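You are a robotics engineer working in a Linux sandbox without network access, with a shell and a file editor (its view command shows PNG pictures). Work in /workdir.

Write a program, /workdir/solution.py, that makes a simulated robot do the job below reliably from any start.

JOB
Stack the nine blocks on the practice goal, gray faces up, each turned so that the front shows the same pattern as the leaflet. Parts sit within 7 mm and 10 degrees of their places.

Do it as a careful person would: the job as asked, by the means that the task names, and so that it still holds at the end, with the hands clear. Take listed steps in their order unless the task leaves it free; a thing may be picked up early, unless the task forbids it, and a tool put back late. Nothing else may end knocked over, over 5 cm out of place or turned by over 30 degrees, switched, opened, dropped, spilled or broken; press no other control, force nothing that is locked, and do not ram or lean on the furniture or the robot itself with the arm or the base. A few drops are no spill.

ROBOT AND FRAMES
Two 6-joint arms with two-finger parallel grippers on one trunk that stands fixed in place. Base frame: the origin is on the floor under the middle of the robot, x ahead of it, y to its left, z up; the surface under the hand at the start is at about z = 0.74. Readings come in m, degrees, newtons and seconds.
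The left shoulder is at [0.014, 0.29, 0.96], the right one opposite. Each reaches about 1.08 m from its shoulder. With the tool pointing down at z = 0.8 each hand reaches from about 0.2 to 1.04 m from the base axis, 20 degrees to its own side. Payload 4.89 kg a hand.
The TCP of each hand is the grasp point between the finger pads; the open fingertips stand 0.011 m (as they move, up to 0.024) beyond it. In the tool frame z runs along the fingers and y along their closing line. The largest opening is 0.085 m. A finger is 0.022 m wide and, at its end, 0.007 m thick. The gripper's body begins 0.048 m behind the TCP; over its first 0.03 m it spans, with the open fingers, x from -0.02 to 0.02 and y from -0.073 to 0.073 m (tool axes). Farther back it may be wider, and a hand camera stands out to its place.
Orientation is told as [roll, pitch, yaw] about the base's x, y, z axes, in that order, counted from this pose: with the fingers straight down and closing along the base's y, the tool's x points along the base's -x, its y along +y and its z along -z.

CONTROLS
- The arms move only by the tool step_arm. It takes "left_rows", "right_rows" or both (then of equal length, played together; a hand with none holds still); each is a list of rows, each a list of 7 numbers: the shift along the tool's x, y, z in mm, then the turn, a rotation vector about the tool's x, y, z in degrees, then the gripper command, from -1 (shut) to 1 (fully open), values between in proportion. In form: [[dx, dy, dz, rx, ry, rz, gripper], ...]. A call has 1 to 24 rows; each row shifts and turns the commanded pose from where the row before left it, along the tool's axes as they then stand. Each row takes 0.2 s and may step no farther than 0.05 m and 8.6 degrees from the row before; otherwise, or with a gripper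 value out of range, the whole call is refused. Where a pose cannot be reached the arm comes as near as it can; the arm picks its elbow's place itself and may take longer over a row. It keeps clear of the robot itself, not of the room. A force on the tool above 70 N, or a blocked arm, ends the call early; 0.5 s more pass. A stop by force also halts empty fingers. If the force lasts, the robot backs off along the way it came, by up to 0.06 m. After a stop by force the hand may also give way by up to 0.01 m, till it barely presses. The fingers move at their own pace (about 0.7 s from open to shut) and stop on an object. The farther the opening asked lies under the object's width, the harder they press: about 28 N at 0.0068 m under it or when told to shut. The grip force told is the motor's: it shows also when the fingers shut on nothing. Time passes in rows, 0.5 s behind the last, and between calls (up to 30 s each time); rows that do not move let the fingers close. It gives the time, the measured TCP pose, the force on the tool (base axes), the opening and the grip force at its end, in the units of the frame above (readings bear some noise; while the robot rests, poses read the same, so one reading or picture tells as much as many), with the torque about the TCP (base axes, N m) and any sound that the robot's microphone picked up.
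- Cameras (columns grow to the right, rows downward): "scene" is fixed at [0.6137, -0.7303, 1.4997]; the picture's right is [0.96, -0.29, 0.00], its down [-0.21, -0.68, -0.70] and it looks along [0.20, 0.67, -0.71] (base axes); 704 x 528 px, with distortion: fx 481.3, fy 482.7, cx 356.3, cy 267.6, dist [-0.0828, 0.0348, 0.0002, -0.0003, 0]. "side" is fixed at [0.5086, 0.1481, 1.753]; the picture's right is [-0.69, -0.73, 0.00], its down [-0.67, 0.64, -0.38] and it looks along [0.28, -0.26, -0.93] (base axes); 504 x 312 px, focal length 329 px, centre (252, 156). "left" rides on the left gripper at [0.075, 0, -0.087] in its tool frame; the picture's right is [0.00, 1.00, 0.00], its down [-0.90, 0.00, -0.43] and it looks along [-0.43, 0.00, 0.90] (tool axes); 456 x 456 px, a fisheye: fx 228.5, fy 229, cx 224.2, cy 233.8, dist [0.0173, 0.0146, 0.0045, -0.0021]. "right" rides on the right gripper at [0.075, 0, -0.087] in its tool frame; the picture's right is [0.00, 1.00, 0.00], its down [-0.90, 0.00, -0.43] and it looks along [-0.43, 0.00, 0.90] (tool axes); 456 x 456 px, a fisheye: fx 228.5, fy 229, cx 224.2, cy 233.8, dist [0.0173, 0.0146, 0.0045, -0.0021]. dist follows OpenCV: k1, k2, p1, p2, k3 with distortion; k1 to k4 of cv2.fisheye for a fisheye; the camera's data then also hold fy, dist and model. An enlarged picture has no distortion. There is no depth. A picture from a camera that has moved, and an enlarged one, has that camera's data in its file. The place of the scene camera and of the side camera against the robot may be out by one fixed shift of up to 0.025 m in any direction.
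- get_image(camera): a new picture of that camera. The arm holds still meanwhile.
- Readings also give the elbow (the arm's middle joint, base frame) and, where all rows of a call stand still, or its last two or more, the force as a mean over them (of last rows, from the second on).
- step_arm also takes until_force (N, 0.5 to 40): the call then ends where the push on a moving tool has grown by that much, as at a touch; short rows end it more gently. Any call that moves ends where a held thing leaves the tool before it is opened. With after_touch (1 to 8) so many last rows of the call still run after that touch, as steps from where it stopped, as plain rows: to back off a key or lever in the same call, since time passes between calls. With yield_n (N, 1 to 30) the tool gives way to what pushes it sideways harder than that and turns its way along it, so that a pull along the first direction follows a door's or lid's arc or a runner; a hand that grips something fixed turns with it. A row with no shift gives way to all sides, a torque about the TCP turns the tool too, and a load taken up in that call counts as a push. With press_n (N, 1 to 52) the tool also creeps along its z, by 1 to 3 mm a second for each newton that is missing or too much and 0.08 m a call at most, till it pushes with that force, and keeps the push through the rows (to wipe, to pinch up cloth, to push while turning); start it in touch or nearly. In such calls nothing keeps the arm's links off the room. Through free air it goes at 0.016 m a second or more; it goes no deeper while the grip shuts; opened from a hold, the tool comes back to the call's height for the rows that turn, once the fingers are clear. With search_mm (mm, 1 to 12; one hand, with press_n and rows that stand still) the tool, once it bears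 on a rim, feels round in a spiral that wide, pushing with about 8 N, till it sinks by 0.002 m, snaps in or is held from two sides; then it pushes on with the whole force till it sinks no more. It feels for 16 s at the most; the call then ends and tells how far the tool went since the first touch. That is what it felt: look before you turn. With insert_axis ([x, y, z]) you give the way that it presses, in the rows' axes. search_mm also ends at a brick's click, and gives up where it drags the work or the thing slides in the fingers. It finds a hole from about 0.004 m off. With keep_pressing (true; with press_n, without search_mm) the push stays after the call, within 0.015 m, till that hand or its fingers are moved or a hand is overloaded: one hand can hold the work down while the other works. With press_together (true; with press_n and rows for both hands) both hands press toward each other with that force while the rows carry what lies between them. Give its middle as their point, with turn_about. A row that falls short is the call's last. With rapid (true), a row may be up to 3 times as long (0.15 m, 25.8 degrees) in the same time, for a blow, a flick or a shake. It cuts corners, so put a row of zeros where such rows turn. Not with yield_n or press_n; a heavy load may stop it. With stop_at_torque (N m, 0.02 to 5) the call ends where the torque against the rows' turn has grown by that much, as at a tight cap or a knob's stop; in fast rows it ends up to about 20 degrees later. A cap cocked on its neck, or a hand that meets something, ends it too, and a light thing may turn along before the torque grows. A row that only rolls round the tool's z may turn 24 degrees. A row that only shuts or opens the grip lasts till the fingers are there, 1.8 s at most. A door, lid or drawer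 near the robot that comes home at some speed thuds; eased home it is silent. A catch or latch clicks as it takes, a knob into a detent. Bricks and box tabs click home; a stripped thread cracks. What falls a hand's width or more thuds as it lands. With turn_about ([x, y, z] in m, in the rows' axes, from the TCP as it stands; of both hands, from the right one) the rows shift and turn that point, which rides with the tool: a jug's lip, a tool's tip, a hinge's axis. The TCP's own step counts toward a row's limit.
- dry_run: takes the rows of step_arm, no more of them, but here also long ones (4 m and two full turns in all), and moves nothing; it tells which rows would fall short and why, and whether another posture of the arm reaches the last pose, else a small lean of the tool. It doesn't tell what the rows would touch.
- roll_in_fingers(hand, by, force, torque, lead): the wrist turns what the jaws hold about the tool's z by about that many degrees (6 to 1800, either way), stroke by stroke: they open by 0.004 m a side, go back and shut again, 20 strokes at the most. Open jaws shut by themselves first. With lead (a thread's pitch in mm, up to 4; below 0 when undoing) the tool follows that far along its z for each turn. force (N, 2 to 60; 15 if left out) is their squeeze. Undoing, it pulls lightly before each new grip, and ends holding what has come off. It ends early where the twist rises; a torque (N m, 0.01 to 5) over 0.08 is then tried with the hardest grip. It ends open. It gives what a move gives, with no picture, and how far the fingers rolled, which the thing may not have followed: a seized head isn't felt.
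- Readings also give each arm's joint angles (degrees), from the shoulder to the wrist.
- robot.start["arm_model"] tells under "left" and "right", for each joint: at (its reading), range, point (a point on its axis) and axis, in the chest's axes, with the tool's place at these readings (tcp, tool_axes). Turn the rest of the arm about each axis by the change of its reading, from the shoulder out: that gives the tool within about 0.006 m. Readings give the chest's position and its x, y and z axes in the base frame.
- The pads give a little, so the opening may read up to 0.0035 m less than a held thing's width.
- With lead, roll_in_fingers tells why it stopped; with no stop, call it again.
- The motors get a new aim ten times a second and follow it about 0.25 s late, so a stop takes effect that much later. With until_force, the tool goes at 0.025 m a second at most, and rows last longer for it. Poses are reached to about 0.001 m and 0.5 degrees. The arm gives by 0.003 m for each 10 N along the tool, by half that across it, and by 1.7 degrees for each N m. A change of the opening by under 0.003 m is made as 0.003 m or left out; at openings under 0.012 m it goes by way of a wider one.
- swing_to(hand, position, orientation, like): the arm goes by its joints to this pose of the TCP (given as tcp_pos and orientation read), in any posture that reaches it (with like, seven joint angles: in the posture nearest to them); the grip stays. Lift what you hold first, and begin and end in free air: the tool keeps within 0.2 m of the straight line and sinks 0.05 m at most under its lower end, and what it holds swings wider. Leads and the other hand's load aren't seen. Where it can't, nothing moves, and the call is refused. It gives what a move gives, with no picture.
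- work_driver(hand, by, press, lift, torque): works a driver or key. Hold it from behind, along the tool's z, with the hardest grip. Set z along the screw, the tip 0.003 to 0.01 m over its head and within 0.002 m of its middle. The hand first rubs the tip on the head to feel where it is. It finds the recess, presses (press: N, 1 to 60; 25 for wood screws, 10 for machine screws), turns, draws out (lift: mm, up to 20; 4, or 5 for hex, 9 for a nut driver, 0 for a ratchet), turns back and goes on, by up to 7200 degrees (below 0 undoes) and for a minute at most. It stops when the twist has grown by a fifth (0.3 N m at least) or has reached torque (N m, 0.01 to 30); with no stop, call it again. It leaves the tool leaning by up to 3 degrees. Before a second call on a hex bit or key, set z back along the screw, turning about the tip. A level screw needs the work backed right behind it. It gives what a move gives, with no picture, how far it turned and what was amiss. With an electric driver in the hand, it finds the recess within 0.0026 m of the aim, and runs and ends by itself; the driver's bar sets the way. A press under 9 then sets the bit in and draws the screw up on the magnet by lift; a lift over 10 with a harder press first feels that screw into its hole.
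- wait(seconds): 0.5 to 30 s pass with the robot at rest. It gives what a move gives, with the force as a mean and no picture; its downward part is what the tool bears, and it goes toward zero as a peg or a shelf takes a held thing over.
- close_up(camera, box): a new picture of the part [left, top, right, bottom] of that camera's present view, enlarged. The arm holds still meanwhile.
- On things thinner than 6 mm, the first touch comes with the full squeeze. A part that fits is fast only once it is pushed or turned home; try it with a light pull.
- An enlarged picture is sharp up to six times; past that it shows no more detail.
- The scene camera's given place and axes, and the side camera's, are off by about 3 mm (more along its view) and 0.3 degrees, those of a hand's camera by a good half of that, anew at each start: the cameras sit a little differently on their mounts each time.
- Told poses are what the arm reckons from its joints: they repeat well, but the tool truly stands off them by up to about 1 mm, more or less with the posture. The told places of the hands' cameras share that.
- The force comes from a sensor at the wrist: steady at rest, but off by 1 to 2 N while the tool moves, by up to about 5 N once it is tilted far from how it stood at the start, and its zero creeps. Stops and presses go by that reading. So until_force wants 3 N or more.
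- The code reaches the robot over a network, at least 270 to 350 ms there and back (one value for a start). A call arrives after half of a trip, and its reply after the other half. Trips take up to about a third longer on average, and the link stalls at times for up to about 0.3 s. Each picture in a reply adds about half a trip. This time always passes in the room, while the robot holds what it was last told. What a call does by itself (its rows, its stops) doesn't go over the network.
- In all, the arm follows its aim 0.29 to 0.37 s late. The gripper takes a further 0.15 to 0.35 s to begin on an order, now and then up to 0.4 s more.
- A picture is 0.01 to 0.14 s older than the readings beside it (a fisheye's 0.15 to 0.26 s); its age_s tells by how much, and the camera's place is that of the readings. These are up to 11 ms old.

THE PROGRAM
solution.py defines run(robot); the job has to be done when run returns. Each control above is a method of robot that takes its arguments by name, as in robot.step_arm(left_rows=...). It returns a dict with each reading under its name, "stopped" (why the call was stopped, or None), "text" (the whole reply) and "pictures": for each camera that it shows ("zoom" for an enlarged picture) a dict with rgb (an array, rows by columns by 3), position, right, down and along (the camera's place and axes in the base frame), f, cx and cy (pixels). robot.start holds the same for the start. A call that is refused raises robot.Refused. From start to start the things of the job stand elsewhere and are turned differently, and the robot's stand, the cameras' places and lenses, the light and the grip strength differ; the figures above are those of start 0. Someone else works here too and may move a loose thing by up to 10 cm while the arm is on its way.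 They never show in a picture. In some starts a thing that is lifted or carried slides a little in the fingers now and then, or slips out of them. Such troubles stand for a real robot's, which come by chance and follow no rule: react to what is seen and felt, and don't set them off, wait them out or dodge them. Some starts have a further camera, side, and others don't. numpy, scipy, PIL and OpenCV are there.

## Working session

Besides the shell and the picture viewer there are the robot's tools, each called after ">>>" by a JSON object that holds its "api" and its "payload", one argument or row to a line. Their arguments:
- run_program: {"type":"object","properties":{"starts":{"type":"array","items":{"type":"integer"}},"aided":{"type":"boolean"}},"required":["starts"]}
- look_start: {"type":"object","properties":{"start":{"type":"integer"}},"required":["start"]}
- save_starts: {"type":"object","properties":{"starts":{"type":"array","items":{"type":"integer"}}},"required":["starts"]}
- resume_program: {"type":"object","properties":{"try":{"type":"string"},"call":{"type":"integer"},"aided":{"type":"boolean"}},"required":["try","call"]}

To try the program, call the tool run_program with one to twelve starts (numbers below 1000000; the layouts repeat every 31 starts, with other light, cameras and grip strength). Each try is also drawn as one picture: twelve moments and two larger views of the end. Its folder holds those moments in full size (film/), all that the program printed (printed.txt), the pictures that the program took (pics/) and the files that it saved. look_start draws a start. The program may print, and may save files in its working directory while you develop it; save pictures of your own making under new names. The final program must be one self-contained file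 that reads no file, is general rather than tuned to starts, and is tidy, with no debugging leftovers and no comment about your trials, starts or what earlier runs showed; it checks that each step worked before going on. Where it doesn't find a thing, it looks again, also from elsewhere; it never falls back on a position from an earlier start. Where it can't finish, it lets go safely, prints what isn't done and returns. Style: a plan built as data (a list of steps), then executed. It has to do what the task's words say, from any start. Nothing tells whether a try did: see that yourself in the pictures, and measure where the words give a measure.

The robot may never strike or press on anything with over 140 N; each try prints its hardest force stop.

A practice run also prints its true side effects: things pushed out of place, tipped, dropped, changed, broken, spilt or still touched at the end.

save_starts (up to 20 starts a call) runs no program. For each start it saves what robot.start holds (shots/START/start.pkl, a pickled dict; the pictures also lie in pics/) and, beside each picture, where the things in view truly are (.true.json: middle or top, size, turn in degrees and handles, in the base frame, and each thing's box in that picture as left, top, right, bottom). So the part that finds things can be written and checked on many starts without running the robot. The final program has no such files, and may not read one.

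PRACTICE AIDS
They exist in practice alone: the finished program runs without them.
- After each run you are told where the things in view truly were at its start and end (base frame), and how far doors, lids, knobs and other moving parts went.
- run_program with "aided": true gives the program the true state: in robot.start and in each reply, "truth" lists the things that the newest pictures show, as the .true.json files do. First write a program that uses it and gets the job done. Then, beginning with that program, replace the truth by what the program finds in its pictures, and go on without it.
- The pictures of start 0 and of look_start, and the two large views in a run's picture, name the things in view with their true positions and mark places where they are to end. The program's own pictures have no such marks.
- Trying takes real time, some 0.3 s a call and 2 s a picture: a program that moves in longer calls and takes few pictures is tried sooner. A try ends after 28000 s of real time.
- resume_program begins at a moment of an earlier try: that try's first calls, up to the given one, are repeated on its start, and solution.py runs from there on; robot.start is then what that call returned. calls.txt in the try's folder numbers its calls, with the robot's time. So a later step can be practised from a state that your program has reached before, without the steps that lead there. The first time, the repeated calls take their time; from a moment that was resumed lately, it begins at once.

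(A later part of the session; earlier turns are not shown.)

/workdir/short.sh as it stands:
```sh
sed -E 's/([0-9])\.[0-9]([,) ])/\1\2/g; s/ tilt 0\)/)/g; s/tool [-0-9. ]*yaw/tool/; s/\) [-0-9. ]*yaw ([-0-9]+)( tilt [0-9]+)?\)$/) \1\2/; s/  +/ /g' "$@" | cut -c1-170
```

>>> {"api": "run_program", "payload": {
  "starts": [109,106,102,110,111,112,113,117],
  "aided": true
}}

```text
start 109: the program ran to its end; ended at 771 s after 300 calls; force stops 0; side effects: none; picture: runs/016_start109/film.png
truly, at the start (base frame, m): black practice block middle [0.879, 0.439, 0.765], turned 98.0 degrees; black practice block middle [0.638, -0.196, 0.765], turned 0.0 degrees; black practice block middle [0.725, -0.343, 0.765], turned 95.0 degrees; black practice block middle [0.884, 0.232, 0.765], turned -28.0 degrees; pink practice block middle [0.851, 0.365, 0.765], turned -85.0 degrees; pink practice block middle [0.683, 0.184, 0.765], turned -97.0 degrees; pink practice block middle [0.904, -0.33, 0.765], turned -45.0 degrees; pink practice block middle [0.796, 0.224, 0.765], turned -61.0 degrees; black practice block middle [0.775, -0.241, 0.765], turned -152.0 degrees
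truly, at the end (base frame, m): black practice block middle [0.815, 0.0, 0.948], turned 90.0 degrees; black practice block middle [0.815, -0.026, 0.795], turned 0.0 degrees; black practice block middle [0.815, -0.08, 0.795], turned 180.0 degrees; black practice block middle [0.815, 0.079, 0.795], turned 0.0 degrees; pink practice block middle [0.815, -0.028, 0.897], turned 180.0 degrees; pink practice block middle [0.815, 0.026, 0.846], turned -90.0 degrees; pink practice block middle [0.815, -0.027, 0.846], turned 90.0 degrees; pink practice block middle [0.815, 0.027, 0.897], turned 0.0 degrees; black practice block middle [0.816, 0.026, 0.795], turned -180.0 degrees
A pink block slipped out of the left hand.
Stopped: the stack's front could not be confirmed.
Not done: check the front against the leaflet's pattern
goal (814.8,-1.2,770.0 yaw -0.0 tilt 0.0) {'moves': 17, 'slides': 4, 'travelfail': 1, 'set_down fail': 1, 'still_there fail': 3, 'pick fail': 2} cpu 91

start 106: the program ran to its end; ended at 521 s after 214 calls; force stops 0; side effects: none; picture: runs/016_start106/film.png
truly, at the start (base frame, m): black practice block middle [0.781, 0.417, 0.765], turned -164.0 degrees; black practice block middle [0.678, -0.227, 0.765], turned 81.0 degrees; black practice block middle [0.744, -0.324, 0.765], turned 88.0 degrees; black practice block middle [0.871, 0.176, 0.765], turned 168.0 degrees; pink practice block middle [0.872, 0.253, 0.765], turned -87.0 degrees; pink practice block middle [0.714, 0.186, 0.765], turned -91.0 degrees; pink practice block middle [0.888, -0.331, 0.765], turned -158.0 degrees; pink practice block middle [0.719, 0.263, 0.765], turned 0.0 degrees; black practice block middle [0.774, -0.189, 0.765], turned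 -30.0 degrees
truly, at the end (base frame, m): black practice block middle [0.815, -0.001, 0.948], turned 90.0 degrees; black practice block middle [0.815, 0.027, 0.795], turned 180.0 degrees; black practice block middle [0.815, -0.077, 0.795], turned -180.0 degrees; black practice block middle [0.815, 0.079, 0.795], turned 0.0 degrees; pink practice block middle [0.815, 0.026, 0.846], turned -90.0 degrees; pink practice block middle [0.815, -0.026, 0.846], turned 90.0 degrees; pink practice block middle [0.815, -0.026, 0.897], turned 180.0 degrees; pink practice block middle [0.815, 0.026, 0.897], turned 0.0 degrees; black practice block middle [0.815, -0.025, 0.795], turned 0.0 degrees
A pink block slipped out of the left hand.
A pink block slipped out of the right hand.
goal (815.5,-0.1,770.0 yaw 0.1 tilt 0.0) {'moves': 12, 'slides': 1, 'travelfail': 2, 'set_down fail': 2} cpu 46

start 102: the program ran to its end; ended at 532 s after 224 calls; force stops 0; side effects: none; picture: runs/016_start102/film.png
truly, at the start (base frame, m): black practice block middle [0.694, 0.372, 0.765], turned -58.0 degrees; black practice block middle [0.721, -0.216, 0.765], turned -26.0 degrees; black practice block middle [0.712, -0.375, 0.765], turned 23.0 degrees; black practice block middle [0.85, 0.184, 0.765], turned -153.0 degrees; pink practice block middle [0.833, 0.264, 0.765], turned -90.0 degrees; pink practice block middle [0.661, 0.101, 0.765], turned -172.0 degrees; pink practice block middle [0.876, -0.412, 0.765], turned -22.0 degrees; pink practice block middle [0.705, 0.273, 0.765], turned -132.0 degrees; black practice block middle [0.828, -0.321, 0.765], turned 8.0 degrees
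truly, at the end (base frame, m): black practice block middle [0.815, 0.029, 0.795], turned 0.0 degrees; black practice block middle [0.815, -0.076, 0.795], turned 0.0 degrees; black practice block middle [0.816, -0.05, 0.948], turned 90.0 degrees; black practice block middle [0.815, -0.023, 0.795], turned 180.0 degrees; pink practice block middle [0.814, -0.023, 0.897], turned 0.0 degrees; pink practice block middle [0.814, -0.024, 0.846], turned -90.0 degrees; pink practice block middle [0.815, -0.077, 0.846], turned 90.0 degrees; pink practice block middle [0.815, -0.076, 0.897], turned 180.0 degrees; black practice block middle [0.815, -0.129, 0.795], turned 179.0 degrees
A pink block slipped out of the left hand.
A pink block slipped out of the left hand.
A pink block slipped out of the left hand.
goal (815.3,-50.3,770.0 yaw -0.3 tilt 0.0) {'moves': 12, 'set_down fail': 3, 'travelfail': 2, 'slides': 2} cpu 59

start 110: the program ran to its end; ended at 435 s after 173 calls; force stops 0; side effects: none; picture: runs/016_start110/film.png
truly, at the start (base frame, m): black practice block middle [0.797, 0.445, 0.765], turned -147.0 degrees; black practice block middle [0.727, -0.265, 0.765], turned -94.0 degrees; black practice block middle [0.712, -0.4, 0.765], turned 69.0 degrees; black practice block middle [0.847, 0.138, 0.765], turned -9.0 degrees; pink practice block middle [0.83, 0.265, 0.765], turned 180.0 degrees; pink practice block middle [0.629, 0.072, 0.765], turned -105.0 degrees; pink practice block middle [0.816, -0.329, 0.765], turned 95.0 degrees; pink practice block middle [0.762, 0.177, 0.765], turned -76.0 degrees; black practice block middle [0.95, -0.159, 0.765], turned 102.0 degrees
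truly, at the end (base frame, m): black practice block middle [0.816, 0.028, 0.795], turned 0.0 degrees; black practice block middle [0.816, -0.024, 0.795], turned 180.0 degrees; black practice block middle [0.815, -0.076, 0.795], turned 0.0 degrees; black practice block middle [0.815, -0.05, 0.948], turned 90.0 degrees; pink practice block middle [0.815, -0.077, 0.897], turned -179.0 degrees; pink practice block middle [0.814, -0.025, 0.846], turned -90.0 degrees; pink practice block middle [0.815, -0.076, 0.846], turned 90.0 degrees; pink practice block middle [0.815, -0.023, 0.897], turned 0.0 degrees; black practice block middle [0.816, -0.129, 0.795], turned 180.0 degrees
goal (815.1,-49.6,770.0 yaw -0.1 tilt 0.0) {'moves': 9} cpu 32

start 111: the program ran to its end; ended at 496 s after 210 calls; force stops 0; side effects: none; picture: runs/016_start111/film.png
truly, at the start (base frame, m): black practice block middle [0.745, 0.266, 0.765], turned -102.0 degrees; black practice block middle [0.673, -0.386, 0.765], turned 18.0 degrees; black practice block middle [0.688, -0.49, 0.765], turned 79.0 degrees; black practice block middle [0.901, 0.078, 0.765], turned 47.0 degrees; pink practice block middle [0.898, 0.193, 0.765], turned 150.0 degrees; pink practice block middle [0.796, 0.048, 0.765], turned 43.0 degrees; pink practice block middle [0.967, -0.362, 0.765], turned 22.0 degrees; pink practice block middle [0.624, 0.082, 0.765], turned -106.0 degrees; black practice block middle [0.783, -0.373, 0.765], turned -114.0 degrees
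truly, at the end (base frame, m): black practice block middle [0.815, -0.23, 0.795], turned 179.0 degrees; black practice block middle [0.815, -0.176, 0.795], turned 0.0 degrees; black practice block middle [0.815, -0.071, 0.795], turned 0.0 degrees; black practice block middle [0.816, -0.15, 0.948], turned 90.0 degrees; pink practice block middle [0.815, -0.176, 0.897], turned 180.0 degrees; pink practice block middle [0.816, -0.177, 0.846], turned 90.0 degrees; pink practice block middle [0.816, -0.123, 0.897], turned 0.0 degrees; pink practice block middle [0.815, -0.123, 0.846], turned -90.0 degrees; black practice block middle [0.816, -0.124, 0.795], turned 180.0 degrees
goal (815.1,-149.8,770.0 yaw -0.1 tilt 0.0) {'moves': 11} cpu 46

start 112: the program ran to its end; ended at 521 s after 214 calls; force stops 0; side effects: none; picture: runs/016_start112/film.png
truly, at the start (base frame, m): black practice block middle [0.8, 0.297, 0.765], turned 49.0 degrees; black practice block middle [0.746, -0.294, 0.765], turned 0.0 degrees; black practice block middle [0.659, -0.378, 0.765], turned 66.0 degrees; black practice block middle [0.848, 0.134, 0.765], turned -81.0 degrees; pink practice block middle [0.912, 0.242, 0.765], turned 157.0 degrees; pink practice block middle [0.727, 0.093, 0.765], turned 42.0 degrees; pink practice block middle [0.838, -0.437, 0.765], turned 46.0 degrees; pink practice block middle [0.686, 0.218, 0.765], turned -39.0 degrees; black practice block middle [0.886, -0.349, 0.765], turned -20.0 degrees
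truly, at the end (base frame, m): black practice block middle [0.815, -0.1, 0.948], turned 90.0 degrees; black practice block middle [0.815, -0.127, 0.795], turned 0.0 degrees; black practice block middle [0.816, -0.074, 0.795], turned 180.0 degrees; black practice block middle [0.815, -0.02, 0.795], turned 0.0 degrees; pink practice block middle [0.815, -0.127, 0.897], turned 180.0 degrees; pink practice block middle [0.815, -0.127, 0.846], turned 90.0 degrees; pink practice block middle [0.815, -0.074, 0.897], turned 0.0 degrees; pink practice block middle [0.814, -0.074, 0.846], turned -90.0 degrees; black practice block middle [0.815, -0.179, 0.795], turned 180.0 degrees
A pink block slipped out of the right hand.
A pink block slipped out of the left hand.
goal (814.8,-100.2,770.0 yaw -0.2 tilt 0.0) {'moves': 12, 'slides': 2, 'set_down fail': 2, 'travelfail': 1} cpu 46

start 113: the program ran to its end; ended at 462 s after 186 calls; force stops 0; side effects: none; picture: runs/016_start113/film.png
truly, at the start (base frame, m): black practice block middle [0.761, 0.384, 0.765], turned 4.0 degrees; black practice block middle [0.654, -0.235, 0.765], turned -4.0 degrees; black practice block middle [0.764, -0.408, 0.765], turned -173.0 degrees; black practice block middle [0.87, 0.176, 0.765], turned -162.0 degrees; pink practice block middle [0.889, 0.277, 0.765], turned -171.0 degrees; pink practice block middle [0.655, 0.081, 0.765], turned 55.0 degrees; pink practice block middle [0.914, -0.4, 0.765], turned 91.0 degrees; pink practice block middle [0.75, 0.233, 0.765], turned 23.0 degrees; black practice block middle [0.846, -0.244, 0.765], turned -102.0 degrees
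truly, at the end (base frame, m): black practice block middle [0.816, -0.05, 0.948], turned 90.0 degrees; black practice block middle [0.816, 0.03, 0.795], turned 0.0 degrees; black practice block middle [0.816, -0.129, 0.795], turned -180.0 degrees; black practice block middle [0.815, -0.024, 0.795], turned -180.0 degrees; pink practice block middle [0.815, -0.077, 0.897], turned -180.0 degrees; pink practice block middle [0.816, -0.077, 0.846], turned 89.0 degrees; pink practice block middle [0.815, -0.023, 0.897], turned 0.0 degrees; pink practice block middle [0.815, -0.024, 0.846], turned -90.0 degrees; black practice block middle [0.816, -0.076, 0.795], turned 0.0 degrees
goal (815.1,-50.1,770.0 yaw 0.0 tilt 0.0) {'moves': 10, 'still_there fail': 1, 'pick fail': 1} cpu 44

start 117: the program ran to its end; ended at 487 s after 209 calls; force stops 0; side effects: none; picture: runs/016_start117/film.png
truly, at the start (base frame, m): black practice block middle [0.913, 0.366, 0.765], turned -125.0 degrees; black practice block middle [0.691, -0.238, 0.765], turned -19.0 degrees; black practice block middle [0.805, -0.336, 0.765], turned -139.0 degrees; black practice block middle [1.008, 0.064, 0.765], turned -20.0 degrees; pink practice block middle [0.868, 0.17, 0.765], turned -102.0 degrees; pink practice block middle [0.726, 0.15, 0.765], turned -56.0 degrees; pink practice block middle [1.0, -0.368, 0.765], turned -81.0 degrees; pink practice block middle [0.803, 0.279, 0.765], turned -77.0 degrees; black practice block middle [0.92, -0.293, 0.765], turned -16.0 degrees
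truly, at the end (base frame, m): black practice block middle [0.865, 0.029, 0.795], turned 0.0 degrees; black practice block middle [0.865, -0.076, 0.795], turned 0.0 degrees; black practice block middle [0.864, -0.024, 0.795], turned -180.0 degrees; black practice block middle [0.864, -0.05, 0.948], turned 90.0 degrees; pink practice block middle [0.864, -0.024, 0.846], turned -90.0 degrees; pink practice block middle [0.865, -0.077, 0.846], turned 90.0 degrees; pink practice block middle [0.865, -0.076, 0.897], turned 180.0 degrees; pink practice block middle [0.864, -0.024, 0.897], turned 0.0 degrees; black practice block middle [0.865, -0.128, 0.795], turned 180.0 degrees
goal (864.8,-50.1,770.0 yaw -0.1 tilt 0.0) {'moves': 11} cpu 38
```

```bash
cd /workdir && sh short.sh runs/016_start109/dbg.txt | tail -52; for s in 102 106 112; do echo == $s; sh short.sh runs/016_start$s/dbg.txt | grep -B4 slipped; done; sh short.sh runs/016_start113/dbg.txt | grep -B3 -A3 "still_there"
```

```text
[91 233s] result [-0 0 -0. ] 0.2
[91 233s] MOVE pink (683,182,765 yaw -96) left tool -6) -> (814,25,846 yaw -90) -0
[99 255s] stopped in row 6 (left hand): the held thing left the tool [0.7404, 0.1768, 0.873] 0.0051 [-0, -1, -0.1] 
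[99 255s] travel failed left (740,176,873 yaw 175) (815,168,874 yaw 179)
[99 255s] set_down failed
[99 255s] A pink block slipped out of the left hand.
[104 264s] + new pink (731,177,765 yaw -94) True
[104 264s] MOVE pink (731,177,765 yaw -94) left tool -4) -> (814,25,846 yaw -90) -0
[113 287s] grasp [-0 -0. 10. ] change [-0 -0 4.3] 0 q 0.39 0.9
[119 299s] result [-0 -0 -0. ] 0.2
[119 299s] MOVE pink (902,-329,765 yaw -44) right tool -44) -> (814,-27,846 yaw 90) 90
[136 340s] result [ 0 -0 -0. ] 0.2
[136 340s] MOVE pink (797,223,764 yaw -61) left tool -61) -> (814,25,897 yaw -0) -0
[145 366s] grasp [-0 -0 8.9] change [0 0 4.5] 0 q 0.67 0.94
[152 379s] result [-0 -0 -0. ] 0.3
[152 379s] MOVE pink (850,362,765 yaw -85) left tool 94) -> (710,180,765 yaw 135) -45
[167 415s] result [-0 0 -0. ] 0.2
[167 415s] MOVE pink (709,180,765 yaw 135) right tool 45) -> (814,-27,897 yaw 180) 90
[185 461s] result [-0 -0 -0. ] 0.5
[185 461s] MOVE pink (814,24,897 yaw -0) left tool -90) -> (690,-0,765 yaw 45) -45
[196 491s] grasp [ 2 -0 49.2] change [ 2. -0 43.1] 9 q 0.01 0.89
[203 504s] result [ 0 -1. -0. ] 0.8
[203 504s] MOVE pink (814,25,846 yaw -90) right tool 89) -> (690,100,765 yaw -135) 45
[206 516s] still_there failed
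[206 516s] pick failed
[211 532s] + new pink (813,24,846 yaw -89) True
[211 532s] MOVE pink (813,24,846 yaw -89) left tool -89 tilt 15) -> (690,100,765 yaw -45) -45 tilt 15
[227 574s] result [-1 0 -0. ] 0.2
[227 574s] MOVE black (814,29,794 yaw -175) left tool -85 tilt 30) -> (814,25,795 yaw 180) -90 tilt 30
[231 585s] still_there failed
[233 587s] + new black (815,23,795 yaw 179) True
[233 587s] pick failed
[233 587s] MOVE pink (688,100,765 yaw -44) right tool 135) -> (814,25,846 yaw -90) 90
[247 631s] grasp [1 0. 5.6] change [ 0. 0. -0.] 0 q 0 0.0
[252 640s] still_there failed
[255 650s] + new pink (814,24,846 yaw -89) True
[255 650s] MOVE pink (690,1,765 yaw 45) left tool -44) -> (814,25,897 yaw -0) -90
[272 693s] result [-0 0 -0. ] 0.1
[272 693s] MOVE black (879,435,765 yaw 97) left tool 7 tilt 15) -> (814,-1,947 yaw 90) -0 tilt 15
[288 733s] result [ 0 -0 -0. ] 0.7
[299 763s] Stopped: the stack's front could not be confirmed.
[299 763s] Not done: check the front against the leaflet's pattern
[300 771s] goal (814,-1,770 yaw -0) [array([-1, -0, 0. ]), array([-0, -0, 6.8])] (1067,219,863 yaw -1 tilt 27)
[300 771s] final black (815,-26,795 yaw -0)
[300 771s] final black (815,76,795 yaw -0)
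[300 771s] final black (814,-79,795 yaw 180)
[300 771s] final pink (815,-27,846 yaw 90)
[300 771s] final pink (814,-27,895 yaw 179)
[300 771s] final black (815,23,795 yaw 179)
[300 771s] final pink (814,24,846 yaw -89)
[300 771s] final pink (814,25,897 yaw 0)
[300 771s] final black (815,-1,947 yaw 90)
== 102
[101 251s] result [-0 0 0. ] 0.5
[101 251s] MOVE pink (662,101,765 yaw -172) left tool -82) -> (815,-23,846 yaw -90) -0
[108 271s] stopped in row 4 (left hand): the held thing left the tool [0.6613, 0.1018, 0.834] 0.0383 [-0, 0, 0.3] 
[108 271s] set_down failed
[108 271s] A pink block slipped out of the left hand.
--
[111 275s] MOVE pink (662,101,765 yaw -172) left tool -82) -> (815,-23,846 yaw -90) -0
[118 291s] stopped in row 7 (left hand): the held thing left the tool [0.7321, 0.1097, 0.8496] 0.0055 [0, 0, -0.8] 
[118 291s] travel failed left (732,109,849 yaw 134) (816,119,834 yaw 179)
[118 291s] set_down failed
[118 291s] A pink block slipped out of the left hand.
--
[157 377s] MOVE pink (834,263,765 yaw -90) left tool -90 tilt 15) -> (815,-23,897 yaw -0) -0 tilt 15
[165 399s] stopped in row 5 (left hand): the held thing left the tool [0.8267, 0.1575, 0.8336] 0.0052 [-0, 0, -0.2] 
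[165 399s] travel failed left (826,157,833 yaw 122 tilt 11) (814,-23,966 yaw 179 tilt 14)
[165 399s] set_down failed
[165 399s] A pink block slipped out of the left hand.
== 106
[103 258s] MOVE pink (714,186,765 yaw -91) left tool 89) -> (815,-26,846 yaw 90) -89
[110 278s] stopped in row 17 (left hand): the held thing left the tool [0.7872, 0.1745, 0.8337] 0.0132 [-0, -0, -0.1] 
[110 278s] travel failed left (787,174,833 yaw 140) (815,169,834 yaw 90)
[110 278s] set_down failed
[110 278s] A pink block slipped out of the left hand.
--
[148 363s] MOVE pink (887,-330,765 yaw -158) right tool -68) -> (815,-26,897 yaw -179) -89
[157 387s] stopped in row 8 (right hand): the held thing left the tool [0.8136, -0.1425, 0.9144] 0.0188 [1, -0, 0.1] [('heard', 'thud')]
[157 387s] travel failed right (813,-142,914 yaw 89) (814,-38,965 yaw 89)
[157 387s] set_down failed
[157 387s] A pink block slipped out of the right hand.
== 112
[122 301s] result [-0. 0. -0.] 0.2
[122 301s] MOVE pink (836,-436,765 yaw 45) right tool 45) -> (814,-73,897 yaw -0) -0
[128 315s] stopped in row 4 (right hand): the held thing left the tool [0.8373, -0.4369, 0.8346] 0.0395 [0, -0, 0.2] 
[128 315s] set_down failed
[128 315s] A pink block slipped out of the right hand.
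--
[147 352s] MOVE pink (911,241,765 yaw 157) left tool 67 tilt 30) -> (814,-126,897 yaw 179) 89 tilt 30
[156 377s] stopped in row 8 (left hand): the held thing left the tool [0.8145, 0.0371, 0.9135] 0 [1, 0, 1.2] 
[156 377s] travel failed left (814,37,913 yaw -90 tilt 29) (814,-136,964 yaw -90 tilt 30)
[156 377s] set_down failed
[156 377s] A pink block slipped out of the left hand.
[25 78s] MOVE black (870,176,765 yaw -162) left tool 17) -> (815,-23,795 yaw -180) 0
[42 117s] result [-0 -0. 0. ] 0.2
[42 117s] MOVE black (845,-243,765 yaw -101) right tool -11) -> (815,-76,795 yaw 0) 90
[45 130s] still_there failed
[45 130s] pick failed
[49 141s] + new black (764,-243,765 yaw -101) True
[49 141s] MOVE black (764,-243,765 yaw -101) right tool -11) -> (815,-76,795 yaw 0) 90
```

```bash
cd /workdir && cat src/c_world.py
```

```text
# ------------------------------------------------------------------ the model of the table

FLIP = turn(z=-90) @ turn(x=180)        # turned over like this, a block looks the same
GOOD_FIT, FAIR_FIT, NO_FIT = 0.7, 0.55, 0.35
PLACE_TOLERANCE = (0.0045, 6.0)         # stricter than the job asks, to allow for the cameras


class Block:
    def __init__(self, pose, colour):
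        self.put(pose)
        self.votes = np.zeros((len(COLOURS), 4))
        self.votes[COLOURS.index(colour), 0] = 0.1
        self.last_view = None           # the newest picture that showed it there
        self.doubts = 0                 # how many since then should have shown it, and did not

    @property
    def colour(self):
        return COLOURS[np.argmax(self.votes[:, 0])]

    @property
    def certain(self):
        second, first = np.sort(self.votes, axis=None)[-2:]
        return first - second > 5

    @property
    def box(self):
        return block_box(self.pose)

    @property
    def leaning(self):
        return angle_between(self.pose, levelled(self.pose)) > 3

    def put(self, pose):
        self.pose = pose @ FLIP if pose[2, 2] < -0.7 else pose
        self.seen_from = np.inf         # the range of the picture that last gave the pose
        self.dropped = False            # if so, it has to be set down anew wherever it has landed

    def confirm(self, views, boxes):
        """Note that these pictures show the block, and let them vote on its colour and pattern."""
        self.last_view, self.doubts = views[0], 0
        self.votes += pattern_votes(views, self.pose, boxes)
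        self.votes = np.maximum(self.votes - self.votes.max(), -20)
        quarter = np.argmax(self.votes.max(axis=0))
        self.votes, self.pose = np.roll(self.votes, -quarter, axis=1), self.pose @ turn(z=90 * quarter)


class World:
    def __init__(self):
        self.goal = self.leaflet = None
        self.blocks = []                # all but one that is being carried
        self.views = []                 # the latest pictures
        self.leads = []                 # points at which a missing block may be
        self.failed_picks = []          # tool poses at which a block could not be taken
        self.bare_table = np.zeros(plane(TABLE_Z).shape[:2], bool)

    @property
    def plate(self):
        return Box(self.goal @ shift(z=-GOAL_SIZE[2] / 2), GOAL_SIZE / 2)

    def boxes(self, *left_out):
        fixed = ([] if self.goal is None else [self.plate]) + ([self.leaflet] if self.leaflet else [])
        return fixed + [block.box for block in self.blocks if block not in left_out]

    def slot_pose(self, slot):
        return (self.goal @ shift(0, -slot.across * GOAL_PITCH, (slot.level + 0.5) * EDGE)
                @ turn(z=180 - 90 * SIDES.index(slot.front)))

    def block_in(self, slot):
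        """The block that fills this slot as the leaflet asks, or None."""
        pose = self.slot_pose(slot)
        return next((block for block in self.blocks if block.colour == slot.colour and not block.dropped
                     and near(block.pose, pose, *PLACE_TOLERANCE)), None)

    def load_on(self, block):
        """The blocks that rest on this one."""
        return [other for other in self.blocks
                if other.pose[2, 3] > block.pose[2, 3] + HALF and box_distance(block.box, other.pose[:3, 3]) < 0.033]

    def in_the_way(self, block):
        """Whether the block is on the goal, or so near that it hinders building."""
        return np.all(np.abs(local(self.goal, block.pose[:3, 3])[:2]) < GOAL_SIZE[:2] / 2 + 0.022)

    def takes(self, pose):
        """Whether a block at this pose has room, and something to rest on."""
        return has_room(pose, self.boxes()) and is_borne(pose, self.boxes())

    def kept_apart(self, pose, gap):
        """A block's pose, shifted along the row to leave up to this gap to the blocks at its level."""
        beside = [block.box for block in self.blocks if abs(block.pose[2, 3] - pose[2, 3]) < HALF]

        def room(offset):
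            cube = apply(pose, CUBE_POINTS) + offset * self.goal[:3, 1]
            return min([gap] + [box_distance(box, cube).min() for box in beside]) - 0.5 * abs(offset)

        return shift(*max(np.linspace(-0.016, 0.016, 129), key=room) * self.goal[:3, 1]) @ pose

    def free_spots(self):
        """Places on the table, well in from its edge, where a block can be put down and taken up again."""
        table = cv2.morphologyEx(np.uint8(self.bare_table), cv2.MORPH_CLOSE, np.ones((9, 9)))
        table[box_distance(self.plate, plane(GOAL_Z)) < 0.02] = 1
        spots = plane(TABLE_Z + HALF)[::8, ::8][cv2.blur(np.float32(table), (81, 81))[::8, ::8] > 0.9]
        for box in self.boxes():
            spots = spots[box_distance(box, spots) > 0.065]
        chosen = []
        for spot in sorted(spots, key=lambda p: np.linalg.norm(p - apply(self.goal, np.array([-0.1, 0, 0])))):
            if len(chosen) < 14 and all(np.linalg.norm(spot - other) > 0.07 for other in chosen):
                chosen.append(spot)
        return chosen

    def update(self, view, carried=()):
        """Check the known blocks against a picture, and look in it for any that are missing."""
        wood, shown = from_above(view, view.share[..., WOOD].copy(), TABLE_Z)
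        self.bare_table |= shown & (wood > 0.5)
        for block in sorted(self.blocks, key=lambda b: distance(b.pose, view.pose)):
            self._recheck(block, view, self.boxes(block) + list(carried))
        if carried:
            return
        doubted = [block for block in self.blocks if block.doubts]
        if doubted or len(self.blocks) < len(STACK):
            self._discover(view, doubted)
        for block in sorted(doubted, key=lambda b: -b.pose[2, 3]):
            if not has_room(block.pose, self.boxes(block)) or (block.doubts > 1 and not self.load_on(block)):
                self.lose(block)
        self.views = self.views[-7:] + [view]

    def lose(self, block):
        self.blocks.remove(block)
        self.leads.append(block.pose[:3, 3])

    @staticmethod
    def _recheck(block, view, boxes):
        """Near, steep views measure a block anew; others only tell whether it has moved."""
        away = distance(block.pose, view.pose)
        skin = exposed(view, block.pose, BORDERS[block.colour], boxes)
        if away > 0.5 or len(skin.points) < 27:
            return
        steep = view.eye[2] - block.pose[2, 3] > 0.55 * away and np.sum(skin.normals[:, 2] > 0.6) >= 27
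        pose, colour = likeliest([view], block.pose, boxes, bias=np.maximum(block.votes, -4))
        fit = fit_block([view], pose, colour, boxes, NUDGED)
        if (steep and not block.leaning) or fit.quality < FAIR_FIT:
            wide = fit_block([view], pose, colour, boxes, FREE if block.leaning else RESTING)
            if wide.quality > max(GOOD_FIT, fit.quality + (-0.02 if steep else 0.3)):
                fit = wide
        moved = not near(fit.pose, pose, 0.0045, 4.5)
        if fit.quality > (GOOD_FIT if moved else FAIR_FIT):
            if moved or (steep and fit.quality > GOOD_FIT and away < 1.25 * block.seen_from):
                block.pose, block.seen_from = fit.pose @ inverse(pose) @ block.pose, away
            block.confirm([view], boxes)
        elif fit.quality < NO_FIT and away < 0.4 and len(agreement(view, pose, colour, boxes)) >= 11:
            block.doubts += 1

    def _discover(self, view, doubted):
        """Add the blocks that are new in this picture, if an earlier one from elsewhere shows them too."""
        boxes = self.boxes(*doubted)
        fits = [*upright_blocks(view, boxes, self.boxes()), *fallen_blocks(view, boxes)]
        for fit in sorted(fits, key=lambda f: -f.quality):
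            boxes = self.boxes(*doubted)
            if fit.quality > FAIR_FIT and has_room(fit.pose, boxes) and in_plain_view(view, fit, boxes):
                if block := self._cross_check(view, fit, boxes):
                    self.blocks.append(block)
                elif fit.quality > GOOD_FIT and fit.pose[0, 3] > WORK_AREA[0] and fit.pose[2, 3] < GOAL_Z + EDGE:
                    self.leads.append(fit.pose[:3, 3])

    def _cross_check(self, view, fit, boxes):
        """The block of this fit, measured from two sides, or None."""
        middle, pairs = fit.pose[:3, 3], []
        for other in self.views:
            if unit(view.eye - middle) @ unit(other.eye - middle) < 0.96 and in_plain_view(other, fit, boxes):
                views = [view, other]
                rough = fit_block(views, *likeliest(views, fit.pose, boxes), boxes, FREE, slack=0.012)
                pairs.append((fit_block(views, *likeliest(views, rough.pose, boxes), boxes, FREE), views))
        fit, views = max(pairs, key=lambda pair: pair[0].quality, default=(None, None))
        if not pairs or fit.quality < 0.6 or not has_room(fit.pose, boxes):
            return None
        level = at_height(levelled(fit.pose), min(RESTING_HEIGHTS, key=lambda z: abs(z - fit.pose[2, 3])))
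        resting = fit_block(views, level, fit.colour, boxes, RESTING)
        block = Block(resting.pose if resting.quality > 0.85 * fit.quality else fit.pose, fit.colour)
        block.confirm(views, boxes)
        return block
```

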